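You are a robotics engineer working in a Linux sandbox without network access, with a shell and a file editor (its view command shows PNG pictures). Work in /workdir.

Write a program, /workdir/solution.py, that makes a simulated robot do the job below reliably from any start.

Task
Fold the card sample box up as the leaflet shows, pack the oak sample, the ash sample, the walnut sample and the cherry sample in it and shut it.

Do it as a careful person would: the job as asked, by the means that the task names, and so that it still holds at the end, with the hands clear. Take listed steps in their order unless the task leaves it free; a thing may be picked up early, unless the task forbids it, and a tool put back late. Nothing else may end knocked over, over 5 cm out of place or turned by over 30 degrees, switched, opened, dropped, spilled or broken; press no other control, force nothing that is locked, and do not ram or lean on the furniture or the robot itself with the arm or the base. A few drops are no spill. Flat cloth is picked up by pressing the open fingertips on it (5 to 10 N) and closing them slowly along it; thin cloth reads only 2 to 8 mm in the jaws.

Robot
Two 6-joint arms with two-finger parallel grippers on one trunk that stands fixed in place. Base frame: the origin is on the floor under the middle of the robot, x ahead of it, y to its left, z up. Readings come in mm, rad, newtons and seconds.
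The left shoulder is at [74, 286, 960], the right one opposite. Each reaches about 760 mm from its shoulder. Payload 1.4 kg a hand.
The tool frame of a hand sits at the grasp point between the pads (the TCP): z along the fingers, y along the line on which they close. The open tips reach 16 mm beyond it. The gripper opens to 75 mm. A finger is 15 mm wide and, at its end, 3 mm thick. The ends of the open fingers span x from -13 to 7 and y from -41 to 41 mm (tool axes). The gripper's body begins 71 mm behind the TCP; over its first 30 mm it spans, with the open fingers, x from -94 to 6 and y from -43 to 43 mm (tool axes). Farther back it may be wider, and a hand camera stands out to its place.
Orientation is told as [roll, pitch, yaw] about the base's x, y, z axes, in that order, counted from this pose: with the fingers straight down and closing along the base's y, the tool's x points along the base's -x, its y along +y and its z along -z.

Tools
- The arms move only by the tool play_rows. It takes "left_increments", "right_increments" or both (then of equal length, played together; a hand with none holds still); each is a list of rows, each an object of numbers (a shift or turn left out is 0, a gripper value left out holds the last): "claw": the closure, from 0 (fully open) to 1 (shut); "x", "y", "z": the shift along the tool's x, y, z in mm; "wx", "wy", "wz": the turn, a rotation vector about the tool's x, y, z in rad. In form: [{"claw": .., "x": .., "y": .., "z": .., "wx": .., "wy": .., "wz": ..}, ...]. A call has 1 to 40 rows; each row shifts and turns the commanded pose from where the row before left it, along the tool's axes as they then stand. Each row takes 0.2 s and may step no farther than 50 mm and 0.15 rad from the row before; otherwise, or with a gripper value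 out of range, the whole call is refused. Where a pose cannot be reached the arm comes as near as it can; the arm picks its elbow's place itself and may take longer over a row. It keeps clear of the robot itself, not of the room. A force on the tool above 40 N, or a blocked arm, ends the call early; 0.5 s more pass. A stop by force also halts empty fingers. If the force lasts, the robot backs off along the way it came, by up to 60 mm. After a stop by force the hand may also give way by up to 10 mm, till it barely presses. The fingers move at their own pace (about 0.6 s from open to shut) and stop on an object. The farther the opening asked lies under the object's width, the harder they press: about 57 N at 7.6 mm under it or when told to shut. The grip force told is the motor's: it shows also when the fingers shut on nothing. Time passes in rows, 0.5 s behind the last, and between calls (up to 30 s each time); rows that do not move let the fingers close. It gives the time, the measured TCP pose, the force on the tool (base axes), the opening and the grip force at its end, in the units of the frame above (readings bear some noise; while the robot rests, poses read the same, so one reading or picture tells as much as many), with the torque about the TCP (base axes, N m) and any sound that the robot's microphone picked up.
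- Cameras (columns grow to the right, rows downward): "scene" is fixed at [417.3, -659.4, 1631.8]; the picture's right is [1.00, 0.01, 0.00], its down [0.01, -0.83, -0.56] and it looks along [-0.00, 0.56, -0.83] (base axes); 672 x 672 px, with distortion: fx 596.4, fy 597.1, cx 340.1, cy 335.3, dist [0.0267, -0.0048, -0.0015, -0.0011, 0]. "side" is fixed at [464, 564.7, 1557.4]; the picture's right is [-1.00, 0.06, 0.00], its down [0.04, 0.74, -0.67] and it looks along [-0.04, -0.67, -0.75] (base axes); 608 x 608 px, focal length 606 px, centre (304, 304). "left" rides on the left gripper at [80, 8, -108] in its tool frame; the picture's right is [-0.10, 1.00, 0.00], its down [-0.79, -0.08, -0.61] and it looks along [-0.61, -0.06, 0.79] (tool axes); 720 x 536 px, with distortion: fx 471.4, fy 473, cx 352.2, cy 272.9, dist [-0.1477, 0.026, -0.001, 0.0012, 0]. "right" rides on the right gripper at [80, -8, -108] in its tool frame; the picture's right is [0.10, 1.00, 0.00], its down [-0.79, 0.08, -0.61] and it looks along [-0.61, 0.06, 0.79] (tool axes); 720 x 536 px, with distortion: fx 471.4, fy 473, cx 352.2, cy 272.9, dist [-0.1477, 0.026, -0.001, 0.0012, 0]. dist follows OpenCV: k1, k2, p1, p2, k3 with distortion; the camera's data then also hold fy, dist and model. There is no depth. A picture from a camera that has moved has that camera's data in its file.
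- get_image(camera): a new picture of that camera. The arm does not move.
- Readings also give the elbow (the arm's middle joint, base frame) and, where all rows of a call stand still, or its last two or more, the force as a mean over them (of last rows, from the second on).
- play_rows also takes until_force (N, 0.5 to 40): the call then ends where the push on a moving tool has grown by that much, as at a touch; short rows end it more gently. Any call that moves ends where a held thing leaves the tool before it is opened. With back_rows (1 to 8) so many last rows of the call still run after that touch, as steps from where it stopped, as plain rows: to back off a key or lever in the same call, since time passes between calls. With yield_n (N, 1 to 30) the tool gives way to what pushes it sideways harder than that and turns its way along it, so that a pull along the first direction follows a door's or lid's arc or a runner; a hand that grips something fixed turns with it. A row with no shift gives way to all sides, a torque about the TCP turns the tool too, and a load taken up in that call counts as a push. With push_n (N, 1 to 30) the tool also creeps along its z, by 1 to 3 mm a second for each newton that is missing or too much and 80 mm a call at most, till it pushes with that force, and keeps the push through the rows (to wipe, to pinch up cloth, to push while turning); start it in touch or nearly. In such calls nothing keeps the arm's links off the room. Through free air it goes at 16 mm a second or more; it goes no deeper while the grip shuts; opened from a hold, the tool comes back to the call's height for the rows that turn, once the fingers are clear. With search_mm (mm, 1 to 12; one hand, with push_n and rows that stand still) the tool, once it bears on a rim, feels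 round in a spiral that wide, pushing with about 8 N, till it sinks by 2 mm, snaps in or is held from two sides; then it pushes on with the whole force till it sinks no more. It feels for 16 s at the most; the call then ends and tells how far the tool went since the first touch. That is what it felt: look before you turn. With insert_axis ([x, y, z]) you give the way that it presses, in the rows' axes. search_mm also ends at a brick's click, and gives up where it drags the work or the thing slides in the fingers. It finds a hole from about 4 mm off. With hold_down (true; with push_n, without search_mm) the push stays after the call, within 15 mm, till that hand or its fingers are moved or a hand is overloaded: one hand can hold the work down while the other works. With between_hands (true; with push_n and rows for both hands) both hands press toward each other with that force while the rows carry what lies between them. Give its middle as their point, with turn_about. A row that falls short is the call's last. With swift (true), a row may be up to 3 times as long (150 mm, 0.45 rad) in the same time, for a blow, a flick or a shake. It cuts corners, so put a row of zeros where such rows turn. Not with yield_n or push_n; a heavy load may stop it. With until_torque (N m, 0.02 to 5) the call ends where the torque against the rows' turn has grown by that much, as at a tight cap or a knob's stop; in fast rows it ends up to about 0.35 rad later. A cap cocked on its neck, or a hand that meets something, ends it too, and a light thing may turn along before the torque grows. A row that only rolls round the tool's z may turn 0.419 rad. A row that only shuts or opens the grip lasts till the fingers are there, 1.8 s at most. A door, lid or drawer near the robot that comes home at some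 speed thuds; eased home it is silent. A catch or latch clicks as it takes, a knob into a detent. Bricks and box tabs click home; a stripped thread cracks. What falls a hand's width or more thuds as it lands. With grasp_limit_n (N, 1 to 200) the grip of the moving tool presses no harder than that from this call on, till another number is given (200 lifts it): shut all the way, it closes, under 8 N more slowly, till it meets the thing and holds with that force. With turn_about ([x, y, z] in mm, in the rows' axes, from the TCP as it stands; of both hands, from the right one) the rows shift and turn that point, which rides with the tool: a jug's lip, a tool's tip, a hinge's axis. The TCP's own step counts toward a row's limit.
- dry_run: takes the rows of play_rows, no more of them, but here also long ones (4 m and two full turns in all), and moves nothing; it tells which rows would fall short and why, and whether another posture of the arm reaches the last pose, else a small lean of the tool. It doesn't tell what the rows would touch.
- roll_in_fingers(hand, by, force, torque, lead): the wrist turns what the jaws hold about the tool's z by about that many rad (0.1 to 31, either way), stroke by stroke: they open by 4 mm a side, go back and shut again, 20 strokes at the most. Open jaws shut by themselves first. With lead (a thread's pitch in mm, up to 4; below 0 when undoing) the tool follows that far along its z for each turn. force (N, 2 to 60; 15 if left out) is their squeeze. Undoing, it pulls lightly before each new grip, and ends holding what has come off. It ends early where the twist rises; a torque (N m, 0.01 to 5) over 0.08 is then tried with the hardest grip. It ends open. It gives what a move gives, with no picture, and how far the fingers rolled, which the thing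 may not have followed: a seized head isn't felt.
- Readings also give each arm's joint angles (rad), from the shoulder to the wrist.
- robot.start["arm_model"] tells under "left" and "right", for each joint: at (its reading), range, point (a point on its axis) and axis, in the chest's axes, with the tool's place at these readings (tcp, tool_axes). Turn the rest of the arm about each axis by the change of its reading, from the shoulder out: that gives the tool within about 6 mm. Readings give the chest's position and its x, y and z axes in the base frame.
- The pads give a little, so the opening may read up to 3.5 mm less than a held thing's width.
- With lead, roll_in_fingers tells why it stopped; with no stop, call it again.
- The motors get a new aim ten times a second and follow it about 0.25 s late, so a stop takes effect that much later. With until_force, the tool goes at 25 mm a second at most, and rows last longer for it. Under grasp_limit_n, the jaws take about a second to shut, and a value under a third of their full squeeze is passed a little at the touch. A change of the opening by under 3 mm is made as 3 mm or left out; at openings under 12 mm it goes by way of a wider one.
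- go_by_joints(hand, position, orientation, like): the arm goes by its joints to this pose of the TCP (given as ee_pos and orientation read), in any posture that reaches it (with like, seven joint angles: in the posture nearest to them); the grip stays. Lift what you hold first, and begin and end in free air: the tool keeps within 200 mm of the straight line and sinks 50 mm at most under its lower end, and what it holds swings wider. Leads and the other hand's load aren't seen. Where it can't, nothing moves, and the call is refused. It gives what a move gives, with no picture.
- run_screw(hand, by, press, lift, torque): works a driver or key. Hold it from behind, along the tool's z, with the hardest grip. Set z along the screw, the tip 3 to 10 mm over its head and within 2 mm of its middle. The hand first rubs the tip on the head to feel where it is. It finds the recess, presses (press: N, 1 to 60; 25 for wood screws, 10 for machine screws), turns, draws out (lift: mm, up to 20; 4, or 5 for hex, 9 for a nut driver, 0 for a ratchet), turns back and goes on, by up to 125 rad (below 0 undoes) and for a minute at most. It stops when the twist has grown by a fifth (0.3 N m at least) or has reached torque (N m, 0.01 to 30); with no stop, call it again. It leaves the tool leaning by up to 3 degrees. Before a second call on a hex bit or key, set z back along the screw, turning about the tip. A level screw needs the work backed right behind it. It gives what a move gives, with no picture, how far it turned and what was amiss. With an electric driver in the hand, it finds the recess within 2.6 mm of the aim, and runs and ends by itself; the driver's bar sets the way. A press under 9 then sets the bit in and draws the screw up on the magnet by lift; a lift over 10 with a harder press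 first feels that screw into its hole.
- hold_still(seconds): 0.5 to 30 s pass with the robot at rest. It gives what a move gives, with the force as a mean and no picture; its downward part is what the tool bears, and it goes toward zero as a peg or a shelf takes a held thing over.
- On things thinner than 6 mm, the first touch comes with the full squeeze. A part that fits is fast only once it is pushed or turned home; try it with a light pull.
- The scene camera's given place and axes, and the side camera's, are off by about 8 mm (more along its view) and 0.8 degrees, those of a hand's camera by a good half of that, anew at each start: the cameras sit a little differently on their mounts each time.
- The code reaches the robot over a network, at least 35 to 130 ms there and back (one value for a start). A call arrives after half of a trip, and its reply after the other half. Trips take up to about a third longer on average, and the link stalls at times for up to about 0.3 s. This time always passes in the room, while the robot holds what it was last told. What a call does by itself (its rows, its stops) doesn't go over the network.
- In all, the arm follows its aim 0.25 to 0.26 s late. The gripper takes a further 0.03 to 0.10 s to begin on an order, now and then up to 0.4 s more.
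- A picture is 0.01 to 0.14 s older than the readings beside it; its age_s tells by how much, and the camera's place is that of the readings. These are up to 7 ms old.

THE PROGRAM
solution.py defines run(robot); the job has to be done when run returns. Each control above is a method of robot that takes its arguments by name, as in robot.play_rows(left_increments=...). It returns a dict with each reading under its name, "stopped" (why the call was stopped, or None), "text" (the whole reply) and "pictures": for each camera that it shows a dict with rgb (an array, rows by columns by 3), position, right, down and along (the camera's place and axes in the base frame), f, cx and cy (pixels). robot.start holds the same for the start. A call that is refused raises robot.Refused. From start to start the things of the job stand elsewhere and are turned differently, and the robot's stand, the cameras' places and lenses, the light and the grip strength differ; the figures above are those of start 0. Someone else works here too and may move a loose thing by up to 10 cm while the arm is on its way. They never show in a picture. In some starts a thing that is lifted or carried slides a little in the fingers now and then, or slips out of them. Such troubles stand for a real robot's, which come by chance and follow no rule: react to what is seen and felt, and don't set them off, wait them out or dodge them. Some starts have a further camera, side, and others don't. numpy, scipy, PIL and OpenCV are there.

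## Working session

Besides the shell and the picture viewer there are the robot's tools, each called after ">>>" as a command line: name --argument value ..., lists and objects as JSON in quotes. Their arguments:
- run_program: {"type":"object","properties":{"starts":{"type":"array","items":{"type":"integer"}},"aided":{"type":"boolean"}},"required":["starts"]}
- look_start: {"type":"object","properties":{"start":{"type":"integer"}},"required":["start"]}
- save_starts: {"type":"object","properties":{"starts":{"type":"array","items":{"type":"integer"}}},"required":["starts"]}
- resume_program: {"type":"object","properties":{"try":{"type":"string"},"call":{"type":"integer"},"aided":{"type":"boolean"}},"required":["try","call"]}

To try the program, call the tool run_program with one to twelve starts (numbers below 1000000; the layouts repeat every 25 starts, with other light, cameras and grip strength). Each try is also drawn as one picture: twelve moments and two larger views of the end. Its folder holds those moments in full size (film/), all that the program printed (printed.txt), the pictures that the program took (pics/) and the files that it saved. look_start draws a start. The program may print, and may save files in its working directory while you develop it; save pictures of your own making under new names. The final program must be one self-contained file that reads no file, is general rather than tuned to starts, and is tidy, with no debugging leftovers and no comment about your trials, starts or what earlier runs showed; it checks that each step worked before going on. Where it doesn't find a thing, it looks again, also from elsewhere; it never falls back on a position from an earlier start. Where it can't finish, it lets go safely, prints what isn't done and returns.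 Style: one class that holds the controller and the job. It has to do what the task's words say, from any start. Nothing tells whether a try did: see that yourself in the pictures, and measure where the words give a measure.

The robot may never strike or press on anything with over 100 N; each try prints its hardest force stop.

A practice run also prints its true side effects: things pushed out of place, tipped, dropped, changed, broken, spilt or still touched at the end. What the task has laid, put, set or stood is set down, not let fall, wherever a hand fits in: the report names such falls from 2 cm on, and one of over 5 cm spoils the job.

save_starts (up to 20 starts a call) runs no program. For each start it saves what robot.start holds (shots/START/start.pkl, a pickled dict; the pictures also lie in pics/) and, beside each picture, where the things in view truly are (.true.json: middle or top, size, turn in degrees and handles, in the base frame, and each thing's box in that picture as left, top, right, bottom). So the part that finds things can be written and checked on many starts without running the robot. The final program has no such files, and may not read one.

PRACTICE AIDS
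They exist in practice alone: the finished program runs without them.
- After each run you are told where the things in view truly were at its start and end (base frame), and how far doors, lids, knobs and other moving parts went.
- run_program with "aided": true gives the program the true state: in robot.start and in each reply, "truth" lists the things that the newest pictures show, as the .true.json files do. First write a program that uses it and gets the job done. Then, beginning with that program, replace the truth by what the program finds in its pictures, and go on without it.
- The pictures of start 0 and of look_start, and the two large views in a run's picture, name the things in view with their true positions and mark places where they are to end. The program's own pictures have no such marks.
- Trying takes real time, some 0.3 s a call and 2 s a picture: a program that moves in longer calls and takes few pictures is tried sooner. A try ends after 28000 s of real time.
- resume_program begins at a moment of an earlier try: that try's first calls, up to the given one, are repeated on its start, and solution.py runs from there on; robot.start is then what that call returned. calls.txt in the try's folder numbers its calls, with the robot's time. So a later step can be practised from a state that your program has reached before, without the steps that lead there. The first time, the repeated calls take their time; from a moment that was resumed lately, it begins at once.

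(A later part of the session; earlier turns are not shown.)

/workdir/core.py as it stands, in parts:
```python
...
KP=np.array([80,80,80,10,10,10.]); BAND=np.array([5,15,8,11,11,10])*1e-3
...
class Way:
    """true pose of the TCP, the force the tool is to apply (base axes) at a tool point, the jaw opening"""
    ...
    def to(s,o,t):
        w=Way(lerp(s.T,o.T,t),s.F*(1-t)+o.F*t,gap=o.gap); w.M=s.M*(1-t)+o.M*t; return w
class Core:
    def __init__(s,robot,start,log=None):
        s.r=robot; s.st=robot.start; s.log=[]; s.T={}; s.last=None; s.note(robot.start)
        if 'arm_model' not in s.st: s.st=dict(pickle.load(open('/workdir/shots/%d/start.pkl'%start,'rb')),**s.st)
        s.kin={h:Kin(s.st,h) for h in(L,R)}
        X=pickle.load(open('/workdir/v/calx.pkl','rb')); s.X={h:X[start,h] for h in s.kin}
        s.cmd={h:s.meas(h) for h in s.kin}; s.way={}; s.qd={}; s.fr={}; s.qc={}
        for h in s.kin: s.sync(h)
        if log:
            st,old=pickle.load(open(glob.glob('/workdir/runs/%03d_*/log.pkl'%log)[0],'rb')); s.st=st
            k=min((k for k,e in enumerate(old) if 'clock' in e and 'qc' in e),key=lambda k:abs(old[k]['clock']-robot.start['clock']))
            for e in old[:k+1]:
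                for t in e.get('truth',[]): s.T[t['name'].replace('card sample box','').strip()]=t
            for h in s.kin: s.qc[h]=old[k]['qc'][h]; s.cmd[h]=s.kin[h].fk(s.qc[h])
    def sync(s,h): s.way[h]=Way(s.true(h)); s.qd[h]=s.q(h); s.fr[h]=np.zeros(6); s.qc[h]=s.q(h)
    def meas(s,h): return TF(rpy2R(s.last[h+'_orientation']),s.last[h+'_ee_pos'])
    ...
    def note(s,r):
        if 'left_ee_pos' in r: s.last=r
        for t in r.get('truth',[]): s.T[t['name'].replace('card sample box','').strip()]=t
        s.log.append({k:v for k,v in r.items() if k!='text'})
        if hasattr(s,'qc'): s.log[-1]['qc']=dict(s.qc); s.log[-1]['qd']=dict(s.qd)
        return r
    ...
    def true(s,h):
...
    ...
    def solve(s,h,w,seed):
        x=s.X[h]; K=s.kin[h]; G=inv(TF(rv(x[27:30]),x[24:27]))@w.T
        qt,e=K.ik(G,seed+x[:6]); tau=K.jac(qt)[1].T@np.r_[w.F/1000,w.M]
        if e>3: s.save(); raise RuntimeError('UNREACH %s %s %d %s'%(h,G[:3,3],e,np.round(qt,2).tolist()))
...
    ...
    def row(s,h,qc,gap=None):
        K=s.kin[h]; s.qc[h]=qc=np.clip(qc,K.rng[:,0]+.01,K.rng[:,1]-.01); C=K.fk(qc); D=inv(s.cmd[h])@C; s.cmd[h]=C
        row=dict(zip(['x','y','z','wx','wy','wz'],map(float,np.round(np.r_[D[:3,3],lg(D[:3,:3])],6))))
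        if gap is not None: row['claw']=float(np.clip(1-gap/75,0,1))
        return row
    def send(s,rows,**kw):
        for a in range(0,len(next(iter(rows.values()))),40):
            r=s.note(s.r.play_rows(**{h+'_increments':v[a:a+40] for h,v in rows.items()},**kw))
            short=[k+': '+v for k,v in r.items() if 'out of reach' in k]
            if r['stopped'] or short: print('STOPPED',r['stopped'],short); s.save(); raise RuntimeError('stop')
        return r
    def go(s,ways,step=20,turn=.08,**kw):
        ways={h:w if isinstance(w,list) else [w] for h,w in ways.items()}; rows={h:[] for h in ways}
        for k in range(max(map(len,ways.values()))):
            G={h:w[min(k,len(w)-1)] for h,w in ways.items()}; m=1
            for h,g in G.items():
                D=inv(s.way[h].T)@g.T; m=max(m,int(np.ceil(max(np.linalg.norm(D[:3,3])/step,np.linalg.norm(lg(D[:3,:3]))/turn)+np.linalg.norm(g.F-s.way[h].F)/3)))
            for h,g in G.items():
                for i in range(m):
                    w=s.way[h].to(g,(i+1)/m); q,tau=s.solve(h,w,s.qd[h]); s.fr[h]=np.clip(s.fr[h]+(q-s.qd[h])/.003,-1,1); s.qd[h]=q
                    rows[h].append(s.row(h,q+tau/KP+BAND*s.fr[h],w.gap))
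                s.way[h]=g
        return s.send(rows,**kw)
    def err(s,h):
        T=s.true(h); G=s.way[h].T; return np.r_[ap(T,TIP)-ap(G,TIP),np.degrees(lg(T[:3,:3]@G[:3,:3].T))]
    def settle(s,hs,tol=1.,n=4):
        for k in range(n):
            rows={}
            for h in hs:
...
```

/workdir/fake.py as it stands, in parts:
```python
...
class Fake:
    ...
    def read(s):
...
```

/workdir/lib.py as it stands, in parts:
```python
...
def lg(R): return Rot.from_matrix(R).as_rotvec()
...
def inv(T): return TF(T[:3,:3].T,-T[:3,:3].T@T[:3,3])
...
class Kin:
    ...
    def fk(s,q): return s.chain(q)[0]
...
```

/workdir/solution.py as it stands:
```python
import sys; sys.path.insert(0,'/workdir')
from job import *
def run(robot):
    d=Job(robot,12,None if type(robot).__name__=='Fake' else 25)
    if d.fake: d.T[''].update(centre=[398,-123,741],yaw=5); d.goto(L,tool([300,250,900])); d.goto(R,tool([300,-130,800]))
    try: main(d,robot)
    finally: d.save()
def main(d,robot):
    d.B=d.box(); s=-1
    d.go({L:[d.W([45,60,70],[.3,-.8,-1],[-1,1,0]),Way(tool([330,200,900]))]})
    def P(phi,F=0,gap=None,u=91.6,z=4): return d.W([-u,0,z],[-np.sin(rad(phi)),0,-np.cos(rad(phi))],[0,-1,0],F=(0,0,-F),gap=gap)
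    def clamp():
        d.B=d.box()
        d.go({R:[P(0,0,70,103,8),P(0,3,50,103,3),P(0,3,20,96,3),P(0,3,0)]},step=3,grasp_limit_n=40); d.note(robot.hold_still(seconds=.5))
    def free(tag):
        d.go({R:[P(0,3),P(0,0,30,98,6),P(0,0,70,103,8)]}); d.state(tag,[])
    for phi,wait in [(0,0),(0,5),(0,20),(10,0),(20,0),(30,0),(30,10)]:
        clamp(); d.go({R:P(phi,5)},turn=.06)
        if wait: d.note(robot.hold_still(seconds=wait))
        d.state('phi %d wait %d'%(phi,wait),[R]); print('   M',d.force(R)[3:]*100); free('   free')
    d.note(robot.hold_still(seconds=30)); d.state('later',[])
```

>>> resume_program --try "025_start12" --call 43 --aided true

```text
start 12: the program crashed; ended at 151 s after 1 calls; force stops 0; side effects: sample box is still touched; sample box left side is still touched; picture: runs/026_start12/film.png
truly, at the start (base frame, mm): card sample box middle [445.0, -132.0, 741.0], turned 14.0 degrees; oak sample middle [467.0, -399.0, 748.0], turned -169.0 degrees; card sample box inside top [445.0, -130.0, 743.0], turned 14.0 degrees; ash sample middle [367.0, -400.0, 748.0], turned 130.0 degrees; walnut sample middle [411.0, 349.0, 748.0], turned 45.0 degrees; cherry sample middle [485.0, 234.0, 748.0], turned 20.0 degrees; card sample box left side middle [333.0, -160.0, 741.0], turned to 0.0 degrees (shut 90.0, open 0.0); card sample box left front ear middle [358.0, -259.0, 741.0], turned to -0.0 degrees (shut 90.0, open 0.0); card sample box front wall middle [470.0, -229.0, 741.0], turned to -0.0 degrees (shut 90.0, open 0.0); card sample box left lid wing middle [294.0, 36.0, 741.0], turned to 0.0 degrees (shut 90.0, open 0.0); card sample box left back ear middle [308.0, -63.0, 741.0], turned to 0.0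 degrees (shut 90.0, open 0.0); card sample box wall top middle [477.0, -256.0, 741.0], turned to -0.0 degrees (shut 90.0, open 0.0); card sample box inner wall middle [483.0, -282.0, 741.0], turned to 0.0 degrees (shut 90.0, open 0.0); card sample box lid middle [397.0, 59.0, 741.0], turned to 0.0 degrees (shut 90.0, open 0.0); card sample box back wall middle [420.0, -34.0, 741.0], turned to -0.0 degrees (shut 90.0, open 0.0); card sample box lid flap middle [374.0, 147.0, 741.0], turned to 0.0 degrees (shut 90.0, open 0.0)
truly, at the end (base frame, mm): card sample box middle [410.0, -128.0, 741.0], turned 10.0 degrees; oak sample middle [467.0, -399.0, 748.0], turned -169.0 degrees; card sample box inside top [410.0, -126.0, 743.0], turned 10.0 degrees; ash sample middle [367.0, -400.0, 748.0], turned 130.0 degrees; walnut sample middle [411.0, 349.0, 748.0], turned 45.0 degrees; cherry sample middle [485.0, 234.0, 748.0], turned 20.0 degrees; card sample box left side middle [306.0, -146.0, 761.0], turned to 53.8 degrees (shut 90.0, open 0.0); card sample box back wall middle [393.0, -29.0, 741.0], turned to 0.0 degrees (shut 90.0, open 0.0); card sample box right back ear middle [507.0, -10.0, 742.0], turned to 0.0 degrees (shut 90.0, open 0.0); card sample box left front ear middle [323.0, -247.0, 761.0], turned to 0.0 degrees (shut 90.0, open 0.0); card sample box right side middle [524.0, -109.0, 742.0], turned to 0.0 degrees (shut 90.0, open 0.0); card sample box left back ear middle [289.0, -47.0, 761.0], turned to 0.0 degrees (shut 90.0, open 0.0); card sample box front wall middle [427.0, -228.0, 742.0], turned to 0.0 degrees (shut 90.0, open 0.0); card sample box lid middle [377.0, 65.0, 742.0], turned to -0.0 degrees (shut 90.0, open 0.0); card sample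 box right lid wing middle [481.0, 86.0, 742.0], turned to 0.0 degrees (shut 90.0, open 0.0); card sample box wall top middle [431.0, -255.0, 742.0], turned to -0.1 degrees (shut 90.0, open 0.0)
truly, parts that move: card sample box left side turns from 90 (shut) to 0 (open) degrees: 0 at the start, 0 to 91 on the way, 53.8 at the end; card sample box left front ear turns from 90 (shut) to 0 (open) degrees: -0 at the start, -0 to -0 on the way, 0 at the end; card sample box front wall turns from 90 (shut) to 0 (open) degrees: -0 at the start, -0 to -0 on the way, 0 at the end; card sample box left lid wing turns from 90 (shut) to 0 (open) degrees: 0 at the start, 0 to 0 on the way, 0 at the end; card sample box left back ear turns from 90 (shut) to 0 (open) degrees: 0 at the start, 0 to 0 on the way, 0 at the end; card sample box wall top turns from 90 (shut) to 0 (open) degrees: -0 at the start, -0.1 to -0 on the way, -0.1 at the end; card sample box inner wall turns from 90 (shut) to 0 (open) degrees: 0 at the start, 0 to 0.1 on the way, 0.1 at the end; card sample box lid turns from 90 (shut) to 0 (open) degrees: 0 at the start, 0 to 0 on the way, -0 at the end
Traceback (most recent call last):
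  File "solution.py", line 6, in run
    try: main(d,robot)
         ~~~~^^^^^^^^^
  File "solution.py", line 10, in main
    d.go({L:[d.W([45,60,70],[.3,-.8,-1],[-1,1,0]),Way(tool([330,200,900]))]})
    ~~~~^^^^^^^^^^^^^^^^^^^^^^^^^^^^^^^^^^^^^^^^^^^^^^^^^^^^^^^^^^^^^^^^^^^^^
  File "/workdir/core.py", line 75, in go
    return s.send(rows,**kw)
           ~~~~~~^^^^^^^^^^^
  File "/workdir/core.py", line 60, in send
    r=s.note(s.r.play_rows(**{h+'_increments':v[a:a+40] for h,v in rows.items()},**kw))
             ~~~~~~~~~~~~~^^^^^^^^^^^^^^^^^^^^^^^^^^^^^^^^^^^^^^^^^^^^^^^^^^^^^^^^^^^^
Refused: row 1 steps farther than a row can; nothing moved
```

```bash
cd /workdir && python3 - <<'EOF'
s=open('core.py').read()
a=s.index("    def go(s"); b=s.index("    def err(s")
s=s[:a]+'''    def go(s,ways,step=20,turn=.08,**kw):
        ways={h:w if isinstance(w,list) else [w] for h,w in ways.items()}; rows={h:[] for h in ways}
        for k in range(max(map(len,ways.values()))):
            G={h:w[min(k,len(w)-1)] for h,w in ways.items()}; m=1
            for h,g in G.items():
                D=inv(s.way[h].T)@g.T; m=max(m,int(np.ceil(max(np.linalg.norm(D[:3,3])/step,np.linalg.norm(lg(D[:3,:3]))/turn)+np.linalg.norm(g.F-s.way[h].F)/3)))
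            for i in range(m):
                Q={}; n=1
                for h,g in G.items():
                    w=s.way[h].to(g,(i+1)/m); q,tau=s.solve(h,w,s.qd[h]); s.fr[h]=np.clip(s.fr[h]+(q-s.qd[h])/.003,-1,1); s.qd[h]=q
                    Q[h]=(s.qc[h],q+tau/KP+BAND*s.fr[h],w.gap); D=inv(s.cmd[h])@s.kin[h].fk(Q[h][1])
                    n=max(n,int(np.ceil(max(np.linalg.norm(D[:3,3])/45,np.linalg.norm(lg(D[:3,:3]))/.135))))
                for j in range(n):
                    for h,(a,b,gap) in Q.items(): rows[h].append(s.row(h,a+(b-a)*(j+1)/n,gap))
            s.way.update(G)
        return s.send(rows,**kw)
'''+s[b:]
s=s.replace("s.cmd[h]=s.kin[h].fk(s.qc[h])\n","s.cmd[h]=s.kin[h].fk(s.qc[h]); s.way[h]=old[k]['way'][h] if 'way' in old[k] else Way(s.true(h))\n",1)
s=s.replace("s.log[-1]['qd']=dict(s.qd)","s.log[-1]['qd']=dict(s.qd); s.log[-1]['way']=dict(s.way)")
open('core.py','w').write(s)
EOF
python3 fake.py 12 | grep -v '|\|M \['
```

```text
(no output)
```

>>> resume_program --try "025_start12" --call 43 --aided true

```text
start 12: the program ran to its end; ended at 277 s after 33 calls; force stops 0; side effects: none; picture: runs/027_start12/film.png
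truly, at the start (base frame, mm): card sample box middle [445.0, -132.0, 741.0], turned 14.0 degrees; oak sample middle [467.0, -399.0, 748.0], turned -169.0 degrees; card sample box inside top [445.0, -130.0, 743.0], turned 14.0 degrees; ash sample middle [367.0, -400.0, 748.0], turned 130.0 degrees; walnut sample middle [411.0, 349.0, 748.0], turned 45.0 degrees; cherry sample middle [485.0, 234.0, 748.0], turned 20.0 degrees; card sample box left side middle [333.0, -160.0, 741.0], turned to 0.0 degrees (shut 90.0, open 0.0); card sample box left front ear middle [358.0, -259.0, 741.0], turned to -0.0 degrees (shut 90.0, open 0.0); card sample box front wall middle [470.0, -229.0, 741.0], turned to -0.0 degrees (shut 90.0, open 0.0); card sample box left lid wing middle [294.0, 36.0, 741.0], turned to 0.0 degrees (shut 90.0, open 0.0); card sample box left back ear middle [308.0, -63.0, 741.0], turned to 0.0 degrees (shut 90.0, open 0.0); card sample box wall top middle [477.0, -256.0, 741.0], turned to -0.0 degrees (shut 90.0, open 0.0); card sample box inner wall middle [483.0, -282.0, 741.0], turned to 0.0 degrees (shut 90.0, open 0.0); card sample box lid middle [397.0, 59.0, 741.0], turned to 0.0 degrees (shut 90.0, open 0.0); card sample box back wall middle [420.0, -34.0, 741.0], turned to -0.0 degrees (shut 90.0, open 0.0); card sample box lid flap middle [374.0, 147.0, 741.0], turned to 0.0 degrees (shut 90.0, open 0.0)
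truly, at the end (base frame, mm): card sample box middle [469.0, -120.0, 741.0], turned 11.0 degrees; oak sample middle [467.0, -399.0, 748.0], turned -169.0 degrees; card sample box inside top [468.0, -118.0, 743.0], turned 11.0 degrees; ash sample middle [367.0, -400.0, 748.0], turned 130.0 degrees; walnut sample middle [411.0, 349.0, 748.0], turned 45.0 degrees; cherry sample middle [485.0, 234.0, 748.0], turned 20.0 degrees; card sample box left side middle [369.0, -140.0, 764.0], turned to 65.8 degrees (shut 90.0, open 0.0); card sample box left front ear middle [389.0, -240.0, 763.0], turned to -0.0 degrees (shut 90.0, open 0.0); card sample box left back ear middle [350.0, -41.0, 763.0], turned to 0.0 degrees (shut 90.0, open 0.0); card sample box front wall middle [488.0, -219.0, 742.0], turned to 0.3 degrees (shut 90.0, open 0.0); card sample box back wall middle [449.0, -21.0, 741.0], turned to 0.0 degrees (shut 90.0, open 0.0); card sample box wall top middle [494.0, -246.0, 742.0], turned to -0.1 degrees (shut 90.0, open 0.0); card sample box lid flap middle [412.0, 162.0, 742.0], turned to 0.0 degrees (shut 90.0, open 0.0); card sample box inner wall middle [499.0, -272.0, 742.0], turned to 0.1 degrees (shut 90.0, open 0.0); card sample box left lid wing middle [326.0, 55.0, 742.0], turned to 0.0 degrees (shut 90.0, open 0.0); card sample box lid middle [430.0, 73.0, 741.0], turned to -0.0 degrees (shut 90.0, open 0.0)
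truly, parts that move: card sample box left side turns from 90 (shut) to 0 (open) degrees: 0 at the start, 0 to 112.5 on the way, 65.8 at the end; card sample box left front ear turns from 90 (shut) to 0 (open) degrees: -0 at the start, -0 to -0 on the way, -0 at the end; card sample box front wall turns from 90 (shut) to 0 (open) degrees: -0 at the start, -0 to 0.4 on the way, 0.3 at the end; card sample box left lid wing turns from 90 (shut) to 0 (open) degrees: 0 at the start, 0 to 0 on the way, 0 at the end; card sample box left back ear turns from 90 (shut) to 0 (open) degrees: 0 at the start, 0 to 0 on the way, 0 at the end; card sample box wall top turns from 90 (shut) to 0 (open) degrees: -0 at the start, -0.1 to -0 on the way, -0.1 at the end; card sample box inner wall turns from 90 (shut) to 0 (open) degrees: 0 at the start, 0 to 0.1 on the way, 0.1 at the end; card sample box lid turns from 90 (shut) to 0 (open) degrees: 0 at the start, 0 to 0 on the way, -0 at the end
phi 0 wait 0 | r e[-2,-2,-1] r[0,0,0] F[-3,-2,8] g2/48 | box [-2,1,1] 10 0 ls=90 
   M [-174.7  227.5  -37.8]
   free |  | box [5,1,2] 10 0 ls=51 
phi 0 wait 5 | r e[-2,0,-1] r[0,0,0] F[-4,0,8] g2/51 | box [-2,0,1] 10 0 ls=90 
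   M [-121.2  174.3  -26.4]
   free |  | box [4,-2,2] 11 0 ls=52 
phi 0 wait 20 | r e[-1,-1,-1] r[0,0,0] F[-3,0,8] g2/49 | box [-1,1,1] 11 0 ls=90 
   M [-101.4  117.7  -15. ]
   free |  | box [7,1,2] 11 0 ls=52 
phi 10 wait 0 | r e[-1,0,0] r[0,0,0] F[-6,1,7] g2/42 | box [-1,-1,2] 11 0 ls=98 
   M [-156.1  320.5  -29.8]
   free |  | box [4,-3,2] 11 0 ls=54 
phi 20 wait 0 | r e[13,-2,0] r[-1,-3,0] F[-8,-1,8] g3/51 | box [13,0,1] 10 0 ls=104 
   M [-187.2  400.6  -17.9]
   free |  | box [12,0,2] 11 0 ls=57 
phi 30 wait 0 | r e[31,-1,6] r[0,-8,0] F[-8,-2,10] g3/51 | box [31,3,4] 10 2 ls=107 rs=2 
   M [-335.1  750.8  -38.3]
   free |  | box [13,0,2] 11 0 ls=59 
phi 30 wait 10 | r e[23,-1,1] r[0,-6,0] F[-3,0,8] g2/51 | box [24,2,1] 10 0 ls=112 rs=1 
   M [-188.6  461.4   -5.7]
   free |  | box [13,-1,1] 11 0 ls=66 
later |  | box [13,-1,1] 11 0 ls=66
```

```bash
cd /workdir && ls && cat core.py job.py fake.py solution.py
```

```text
__pycache__
cal1.py
cal2.py
core.py
fake.py
fit0.py
fit1.py
geo0.py
id1.py
job.py
last.py
lib.py
model.py
mont.py
pics
reach.py
rect0.py
rect1.py
runs
shots
solution.py
start0
v
from lib import *
import glob
KP=np.array([80,80,80,10,10,10.]); BAND=np.array([5,15,8,11,11,10])*1e-3
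TIP=np.array([0,0,16.]); L,R='left','right'
class Way:
    """true pose of the TCP, the force the tool is to apply (base axes) at a tool point, the jaw opening"""
    def __init__(s,T,F=(0,0,0),at=TIP,gap=None,M=(0,0,0)):
        s.T=T; s.F=np.array(F,float); s.M=np.cross(T[:3,:3]@at,s.F)/1000+M; s.gap=gap
    def to(s,o,t):
        w=Way(lerp(s.T,o.T,t),s.F*(1-t)+o.F*t,gap=o.gap); w.M=s.M*(1-t)+o.M*t; return w
class Core:
    def __init__(s,robot,start,log=None):
        s.r=robot; s.st=robot.start; s.log=[]; s.T={}; s.last=None; s.note(robot.start)
        if 'arm_model' not in s.st: s.st=dict(pickle.load(open('/workdir/shots/%d/start.pkl'%start,'rb')),**s.st)
        s.kin={h:Kin(s.st,h) for h in(L,R)}
        X=pickle.load(open('/workdir/v/calx.pkl','rb')); s.X={h:X[start,h] for h in s.kin}
        s.cmd={h:s.meas(h) for h in s.kin}; s.way={}; s.qd={}; s.fr={}; s.qc={}
        for h in s.kin: s.sync(h)
        if log:
            st,old=pickle.load(open(glob.glob('/workdir/runs/%03d_*/log.pkl'%log)[0],'rb')); s.st=st
            k=min((k for k,e in enumerate(old) if 'clock' in e and 'qc' in e),key=lambda k:abs(old[k]['clock']-robot.start['clock']))
            for e in old[:k+1]:
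                for t in e.get('truth',[]): s.T[t['name'].replace('card sample box','').strip()]=t
            for h in s.kin: s.qc[h]=old[k]['qc'][h]; s.cmd[h]=s.kin[h].fk(s.qc[h]); s.way[h]=old[k]['way'][h] if 'way' in old[k] else Way(s.true(h))
    def sync(s,h): s.way[h]=Way(s.true(h)); s.qd[h]=s.q(h); s.fr[h]=np.zeros(6); s.qc[h]=s.q(h)
    def meas(s,h): return TF(rpy2R(s.last[h+'_orientation']),s.last[h+'_ee_pos'])
    def q(s,h):
        q=np.array(s.last[h+'_joint angles'])[J6]; T,J=s.kin[h].jac(q); J=J[:3]
        return q+J.T@np.linalg.solve(J@J.T+1e4*np.eye(3),s.last[h+'_ee_pos']-T[:3,3])
    def note(s,r):
        if 'left_ee_pos' in r: s.last=r
        for t in r.get('truth',[]): s.T[t['name'].replace('card sample box','').strip()]=t
        s.log.append({k:v for k,v in r.items() if k!='text'})
        if hasattr(s,'qc'): s.log[-1]['qc']=dict(s.qc); s.log[-1]['qd']=dict(s.qd); s.log[-1]['way']=dict(s.way)
        return r
    def pic(s,c): return s.note(s.r.get_image(camera=c))['pictures'][c]
    def save(s,n='log.pkl'): pickle.dump((s.st,s.log),open(n,'wb'))
    def box(s):
        b=s.T['']; a=np.radians(b['yaw']); return TF(rv([0,0,a]),[b['centre'][0],b['centre'][1],740])
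    def load(s,h):
        e=s.qc[h]-s.q(h) if h in s.qc else np.zeros(6); return KP*(e-np.clip(e,-BAND,BAND))
    def true(s,h):
        q=s.q(h); x=s.X[h]; K=s.kin[h]; return TF(rv(x[27:30]),x[24:27])@K.fk(q+x[:6]+x[12:18]*(grav(K,q)-.7*s.load(h)))
    def force(s,h): return np.linalg.solve(s.kin[h].jac(s.q(h))[1].T*([1e-3]*3+[1]*3),KP*(s.qc[h]-s.q(h)))
    def solve(s,h,w,seed):
        x=s.X[h]; K=s.kin[h]; G=inv(TF(rv(x[27:30]),x[24:27]))@w.T
        qt,e=K.ik(G,seed+x[:6]); tau=K.jac(qt)[1].T@np.r_[w.F/1000,w.M]
        if e>3: s.save(); raise RuntimeError('UNREACH %s %s %d %s'%(h,G[:3,3],e,np.round(qt,2).tolist()))
        return qt-x[:6]-x[12:18]*(grav(K,qt)-.7*tau),tau
    def goto(s,h,T):
        q,_=s.solve(h,Way(T),s.kin[h].at); C=s.kin[h].fk(q); s.qc[h]=q; s.qd[h]=q; s.way[h]=Way(T); s.cmd[h]=C
        s.note(s.r.go_by_joints(hand=h,position=list(C[:3,3]),orientation=list(R2rpy(C[:3,:3])))); s.fr[h]=np.clip((q-s.q(h))/BAND,-1,1)
    def row(s,h,qc,gap=None):
        K=s.kin[h]; s.qc[h]=qc=np.clip(qc,K.rng[:,0]+.01,K.rng[:,1]-.01); C=K.fk(qc); D=inv(s.cmd[h])@C; s.cmd[h]=C
        row=dict(zip(['x','y','z','wx','wy','wz'],map(float,np.round(np.r_[D[:3,3],lg(D[:3,:3])],6))))
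        if gap is not None: row['claw']=float(np.clip(1-gap/75,0,1))
        return row
    def send(s,rows,**kw):
        for a in range(0,len(next(iter(rows.values()))),40):
            r=s.note(s.r.play_rows(**{h+'_increments':v[a:a+40] for h,v in rows.items()},**kw))
            short=[k+': '+v for k,v in r.items() if 'out of reach' in k]
            if r['stopped'] or short: print('STOPPED',r['stopped'],short); s.save(); raise RuntimeError('stop')
        return r
    def go(s,ways,step=20,turn=.08,**kw):
        ways={h:w if isinstance(w,list) else [w] for h,w in ways.items()}; rows={h:[] for h in ways}
        for k in range(max(map(len,ways.values()))):
            G={h:w[min(k,len(w)-1)] for h,w in ways.items()}; m=1
            for h,g in G.items():
                D=inv(s.way[h].T)@g.T; m=max(m,int(np.ceil(max(np.linalg.norm(D[:3,3])/step,np.linalg.norm(lg(D[:3,:3]))/turn)+np.linalg.norm(g.F-s.way[h].F)/3)))
            for i in range(m):
                Q={}; n=1
                for h,g in G.items():
                    w=s.way[h].to(g,(i+1)/m); q,tau=s.solve(h,w,s.qd[h]); s.fr[h]=np.clip(s.fr[h]+(q-s.qd[h])/.003,-1,1); s.qd[h]=q
                    Q[h]=(s.qc[h],q+tau/KP+BAND*s.fr[h],w.gap); D=inv(s.cmd[h])@s.kin[h].fk(Q[h][1])
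                    n=max(n,int(np.ceil(max(np.linalg.norm(D[:3,3])/45,np.linalg.norm(lg(D[:3,:3]))/.135))))
                for j in range(n):
                    for h,(a,b,gap) in Q.items(): rows[h].append(s.row(h,a+(b-a)*(j+1)/n,gap))
            s.way.update(G)
        return s.send(rows,**kw)
    def err(s,h):
        T=s.true(h); G=s.way[h].T; return np.r_[ap(T,TIP)-ap(G,TIP),np.degrees(lg(T[:3,:3]@G[:3,:3].T))]
    def settle(s,hs,tol=1.,n=4):
        for k in range(n):
            rows={}
            for h in hs:
                if np.linalg.norm(s.err(h)[:3])>tol:
                    e=s.qd[h]-s.q(h); mv=abs(e)>.0015; sg=np.sign(e); now=s.qc[h]-s.q(h)
                    qc=np.where(mv,np.where(now*sg>.6*BAND,s.qc[h]+.8*e,s.qd[h]+.8*BAND*sg),s.q(h)+.5*now); s.fr[h]=np.clip((qc-s.qd[h])/BAND,-1,1)
                    rows[h]=[s.row(h,qc)]
            if not rows: break
            s.send(rows)
    def W(s,p,z=(0,0,-1),x=(-1,0,0),F=(0,0,0),at=TIP,gap=None,M=(0,0,0)):
        at=np.array(at,float); return Way(s.B@tool(p,z,x)@TF(p=-at),s.B[:3,:3]@F,at,gap,s.B[:3,:3]@M)
    def state(s,tag='',hs=(L,R)):
        ab=lambda n:''.join(w[0] for w in n.split())+('f' if n.endswith('flap') else '')
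        r=s.log[-1]; T={t['name'].replace('card sample box','').strip():t for t in r.get('truth',[])}
        b=T.get('',s.T['']); Rb=s.B[:3,:3].T; I=lambda v:str(np.round(v).astype(int).tolist()).replace(' ','')
        o=' '.join('%s=%.0f'%(ab(n),t['now']) for n,t in sorted(T.items()) if abs(t.get('now',0))>.7)
        print(tag,'|',' '.join('%s e%s r%s F%s g%.0f/%.0f'%(h[0],I(Rb@s.err(h)[:3]),I(Rb@s.err(h)[3:]),I(Rb@s.last[h+'_ft_force']),s.last[h+'_finger_gap'],s.last[h+'_grasp_force']) for h in hs),'| box',I(ap(inv(s.B),b['centre'])),int(b['yaw']),b['tilt'],o,s.last.get('sound',''))
from core import *
UP=np.array([0,0,1.]); rad=np.radians
class Job(Core):
    fake=property(lambda s:type(s.r).__name__=='Fake')
    def ang(s,n): return s.T[n]['now']
    def ease(s,h,p,side=0.):
        """a comfortable direction of the fingers and of the camera side for a tip at world point p"""
        d=(p-s.kin[h].pt[0])*[1,1,0]; r=np.linalg.norm(d); d/=r
        z=d*np.tan(rad(np.clip((r-370)/4.5,0,50)))-UP+[0,side*(1 if h==R else -1),0]
        return z,-d
    def tipway(s,h,p,F=(0,0,0),side=0.,gap=0): return Way(tool(p,*s.ease(h,p,side))@TF(p=-TIP),F,gap=gap)
    def drag(s,B1,N=12,mu=.4):
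        B0=s.box(); pts={L:[0,285,3],R:[0,-152,3]}
        w=lambda h,B,dz=0,F=(0,0,0):s.tipway(h,ap(B,pts[h])+dz*UP,F)
        s.go({h:[w(h,B0,60),w(h,B0,8)] for h in pts}); s.go({h:w(h,B0,0,-N*UP) for h in pts},step=4); s.state('press')
        D={h:unit(ap(B1,p)-ap(B0,p)) for h,p in pts.items()}
        s.go({h:[w(h,lerp(B0,B1,t),0,N*(mu*D[h]-UP)) for t in np.linspace(0,1,4)] for h in pts},step=8); s.B=B1; s.state('dragged')
        if s.fake: s.T[''].update(centre=B1[:3,3]+UP,yaw=np.degrees(lg(B1[:3,:3])[2]))
        s.go({h:[w(h,B1,0,-N*UP),w(h,B1),w(h,B1,60)] for h in pts},step=10); s.state('up',[])
    def pinch(s,h,c,o,Lp,x,final,name):
        c=np.array(c,float); o=np.array(o,float); x=np.array(x,float); sg=np.sign(np.cross(-UP,x)@o)
        def P(dd,zi,phi,gap,F=0,cmd=None,share=1.):
            z=o*np.sin(rad(phi))-UP*np.cos(rad(phi))
            w=s.W(c-o*dd+zi*UP,z,x,at=[0,-sg*gap/2,16]); return Way(w.T,(0,0,-F),np.array([0,-sg*gap/2*share,16]),cmd)
        def gap_at(dd,hc,phi):
            p=rad(phi); th=p+np.arcsin(np.clip((hc+dd*np.sin(p)+1.5*np.cos(p))/Lp,-1,.8))
            return (Lp*np.cos(th)+dd)*np.cos(p)+(Lp*np.sin(th)-1.5)*np.sin(p),np.degrees(th)
        def inner():
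            g=s.last[h+'_finger_gap']; return (c-ap(inv(s.B)@s.true(h),[0,-sg*g/2,16]))@o,g
        st=lambda t:s.state(name+' '+t+' d%.0f'%inner()[0],[h])
        s.go({h:[P(20,70,8,75,cmd=75),P(20,30,3,75)]},grasp_limit_n=200)
        for stage in range(6):
            s.B=s.box(); th=s.ang(name) if not s.fake else stage*20
            if th>55: break
            flat=th<6; p0=-2.3 if flat else 0; reach=Lp*np.cos(rad(th)); dd=min(67-reach,28); F=13 if flat else 9; N=22
            s.go({h:[P(dd,10,p0,75),P(dd,3,p0,75,8,share=0 if flat else 1)]},step=4)
            s.go({h:P(dd,3,p0,reach+dd,N,cmd=0,share=.6 if flat else 1)},grasp_limit_n=F); s.note(s.r.hold_still(seconds=.5)); st('squeeze')
            dd=np.clip(s.last[h+'_finger_gap']+2-reach,8,35); g=dd+reach; hc=Lp*np.sin(rad(th))-1.5+g*np.sin(rad(-p0)); W=[]
            for p in (8,16,25):
                g,t=gap_at(dd,hc,p); W.append(P(dd,3,p,g,N,share=1-2*(F*np.sin(rad(t))-3*np.cos(rad(t)))/N))
            s.go({h:W},turn=.025); st('bent %.0f'%t)
            if not s.fake: dd,g=inner()
            s.go({h:[P(dd,3,p,g+4,6,cmd=g+6),P(dd,3,p,g+8,0,cmd=g+8),P(dd,8,p,min(g+16,75),cmd=min(g+16,75)),P(22,10,0,75,cmd=75)]}); st('free')
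        reach=Lp*np.cos(rad(th)); dd=12
        s.go({h:[P(dd,10,0,reach+dd+12,cmd=reach+dd+12),P(dd,3,0,reach+dd+12,3)]},step=4)
        s.go({h:[P(dd,3,0,reach+dd,3,cmd=reach+dd),P(6,3,5,15,3,cmd=15),P(1.5,3,5,3,3,cmd=0)]},step=3,grasp_limit_n=30); s.note(s.r.hold_still(seconds=.5)); st('clamp')
        s.go({h:[P(1.5,3,final-90,3,4)]},turn=.04); st('over')
        s.go({h:[P(1.5,4,0,3,0)]},turn=.04); st('back'); s.go({h:[P(15,6,0,30,0,cmd=30)]},grasp_limit_n=200); s.go({h:[P(15,30,0,30),P(15,70,5,30)]}); st('done')
from lib import *
import model,geo0,sys,runpy,os
class Refused(Exception): pass
class Fake:
    Refused=Refused
    def __init__(s,i):
        s.start=pickle.load(open(f'/workdir/shots/{i}/start.pkl','rb')); s.truth=list(geo0.truth(i).values()); s.start['truth']=s.truth
        s.K={h:Kin(s.start,h) for h in('left','right')}; s.q={h:np.array(s.start[h+'_joint angles'])[J6] for h in s.K}
        s.cmd={h:s.K[h].fk(s.q[h]) for h in s.K}; s.gap={h:75. for h in s.K}; s.n=0
    def read(s):
        s.n+=1; r=dict(stopped=None,truth=s.truth,pictures={},text='')
        for h in s.K:
            T=s.K[h].fk(s.q[h]); r.update({h+'_ee_pos':T[:3,3],h+'_orientation':R2rpy(T[:3,:3]),h+'_joint angles':np.insert(s.q[h],2,0),h+'_ft_force':np.zeros(3),h+'_mean force':np.zeros(3),h+'_finger_gap':s.gap[h],h+'_grasp_force':0})
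        x=model.dist(*[model.arm(s.K[h],s.q[h],h,s.gap[h]) for h in s.K],25)
        if x[0]<25: print('   [call %d arms %.0f mm (%s,%s)]'%(s.n,*x))
        for h in s.K:
            x=model.dist(model.arm(s.K[h],s.q[h],h,s.gap[h])[:-2],[model.boxpts((-100,-400,885),(150,400,925))],25)
            if x[0]<25: print('   [call %d %s plate %.0f mm (%s)]'%(s.n,h,*x[:2]))
        return r
    def go_by_joints(s,hand,position,orientation,like=None):
        s.cmd[hand]=TF(rpy2R(orientation),position); s.q[hand],e=model.solve(hand,s.cmd[hand]); return s.read()
    def play_rows(s,**kw):
        for h in s.K:
            for w in kw.get(h+'_increments',[]):
                p=[w.get(k,0) for k in 'xyz']; a=[w.get('w'+k,0) for k in 'xyz']
                if np.linalg.norm(p)>50 or np.linalg.norm(a)>.15: print('   [call %d row too long]'%s.n,h,np.linalg.norm(p),np.linalg.norm(a))
                s.cmd[h]=s.cmd[h]@TF(rv(a),p); s.q[h],e=s.K[h].ik(s.cmd[h],s.q[h])
                if 'claw' in w: s.gap[h]=75*(1-w['claw'])
        return s.read()
    def hold_still(s,seconds): return s.read()
    def get_image(s,camera): return dict(pictures=s.start['pictures'],truth=s.truth)
if __name__=='__main__':
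    r=Fake(int(sys.argv[1])); os.chdir('/tmp'); runpy.run_path('/workdir/solution.py')['run'](r)
import sys; sys.path.insert(0,'/workdir')
from job import *
def run(robot):
    d=Job(robot,12,None if type(robot).__name__=='Fake' else 25)
    if d.fake: d.T[''].update(centre=[398,-123,741],yaw=5); d.goto(L,tool([300,250,900])); d.goto(R,tool([300,-130,800]))
    try: main(d,robot)
    finally: d.save()
def main(d,robot):
    d.B=d.box(); s=-1
    d.go({L:[d.W([45,60,70],[.3,-.8,-1],[-1,1,0]),Way(tool([330,200,900]))]})
    def P(phi,F=0,gap=None,u=91.6,z=4): return d.W([-u,0,z],[-np.sin(rad(phi)),0,-np.cos(rad(phi))],[0,-1,0],F=(0,0,-F),gap=gap)
    def clamp():
        d.B=d.box()
        d.go({R:[P(0,0,70,103,8),P(0,3,50,103,3),P(0,3,20,96,3),P(0,3,0)]},step=3,grasp_limit_n=40); d.note(robot.hold_still(seconds=.5))
    def free(tag):
        d.go({R:[P(0,3),P(0,0,30,98,6),P(0,0,70,103,8)]}); d.state(tag,[])
    for phi,wait in [(0,0),(0,5),(0,20),(10,0),(20,0),(30,0),(30,10)]:
        clamp(); d.go({R:P(phi,5)},turn=.06)
        if wait: d.note(robot.hold_still(seconds=wait))
        d.state('phi %d wait %d'%(phi,wait),[R]); print('   M',d.force(R)[3:]*100); free('   free')
    d.note(robot.hold_still(seconds=30)); d.state('later',[])
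```

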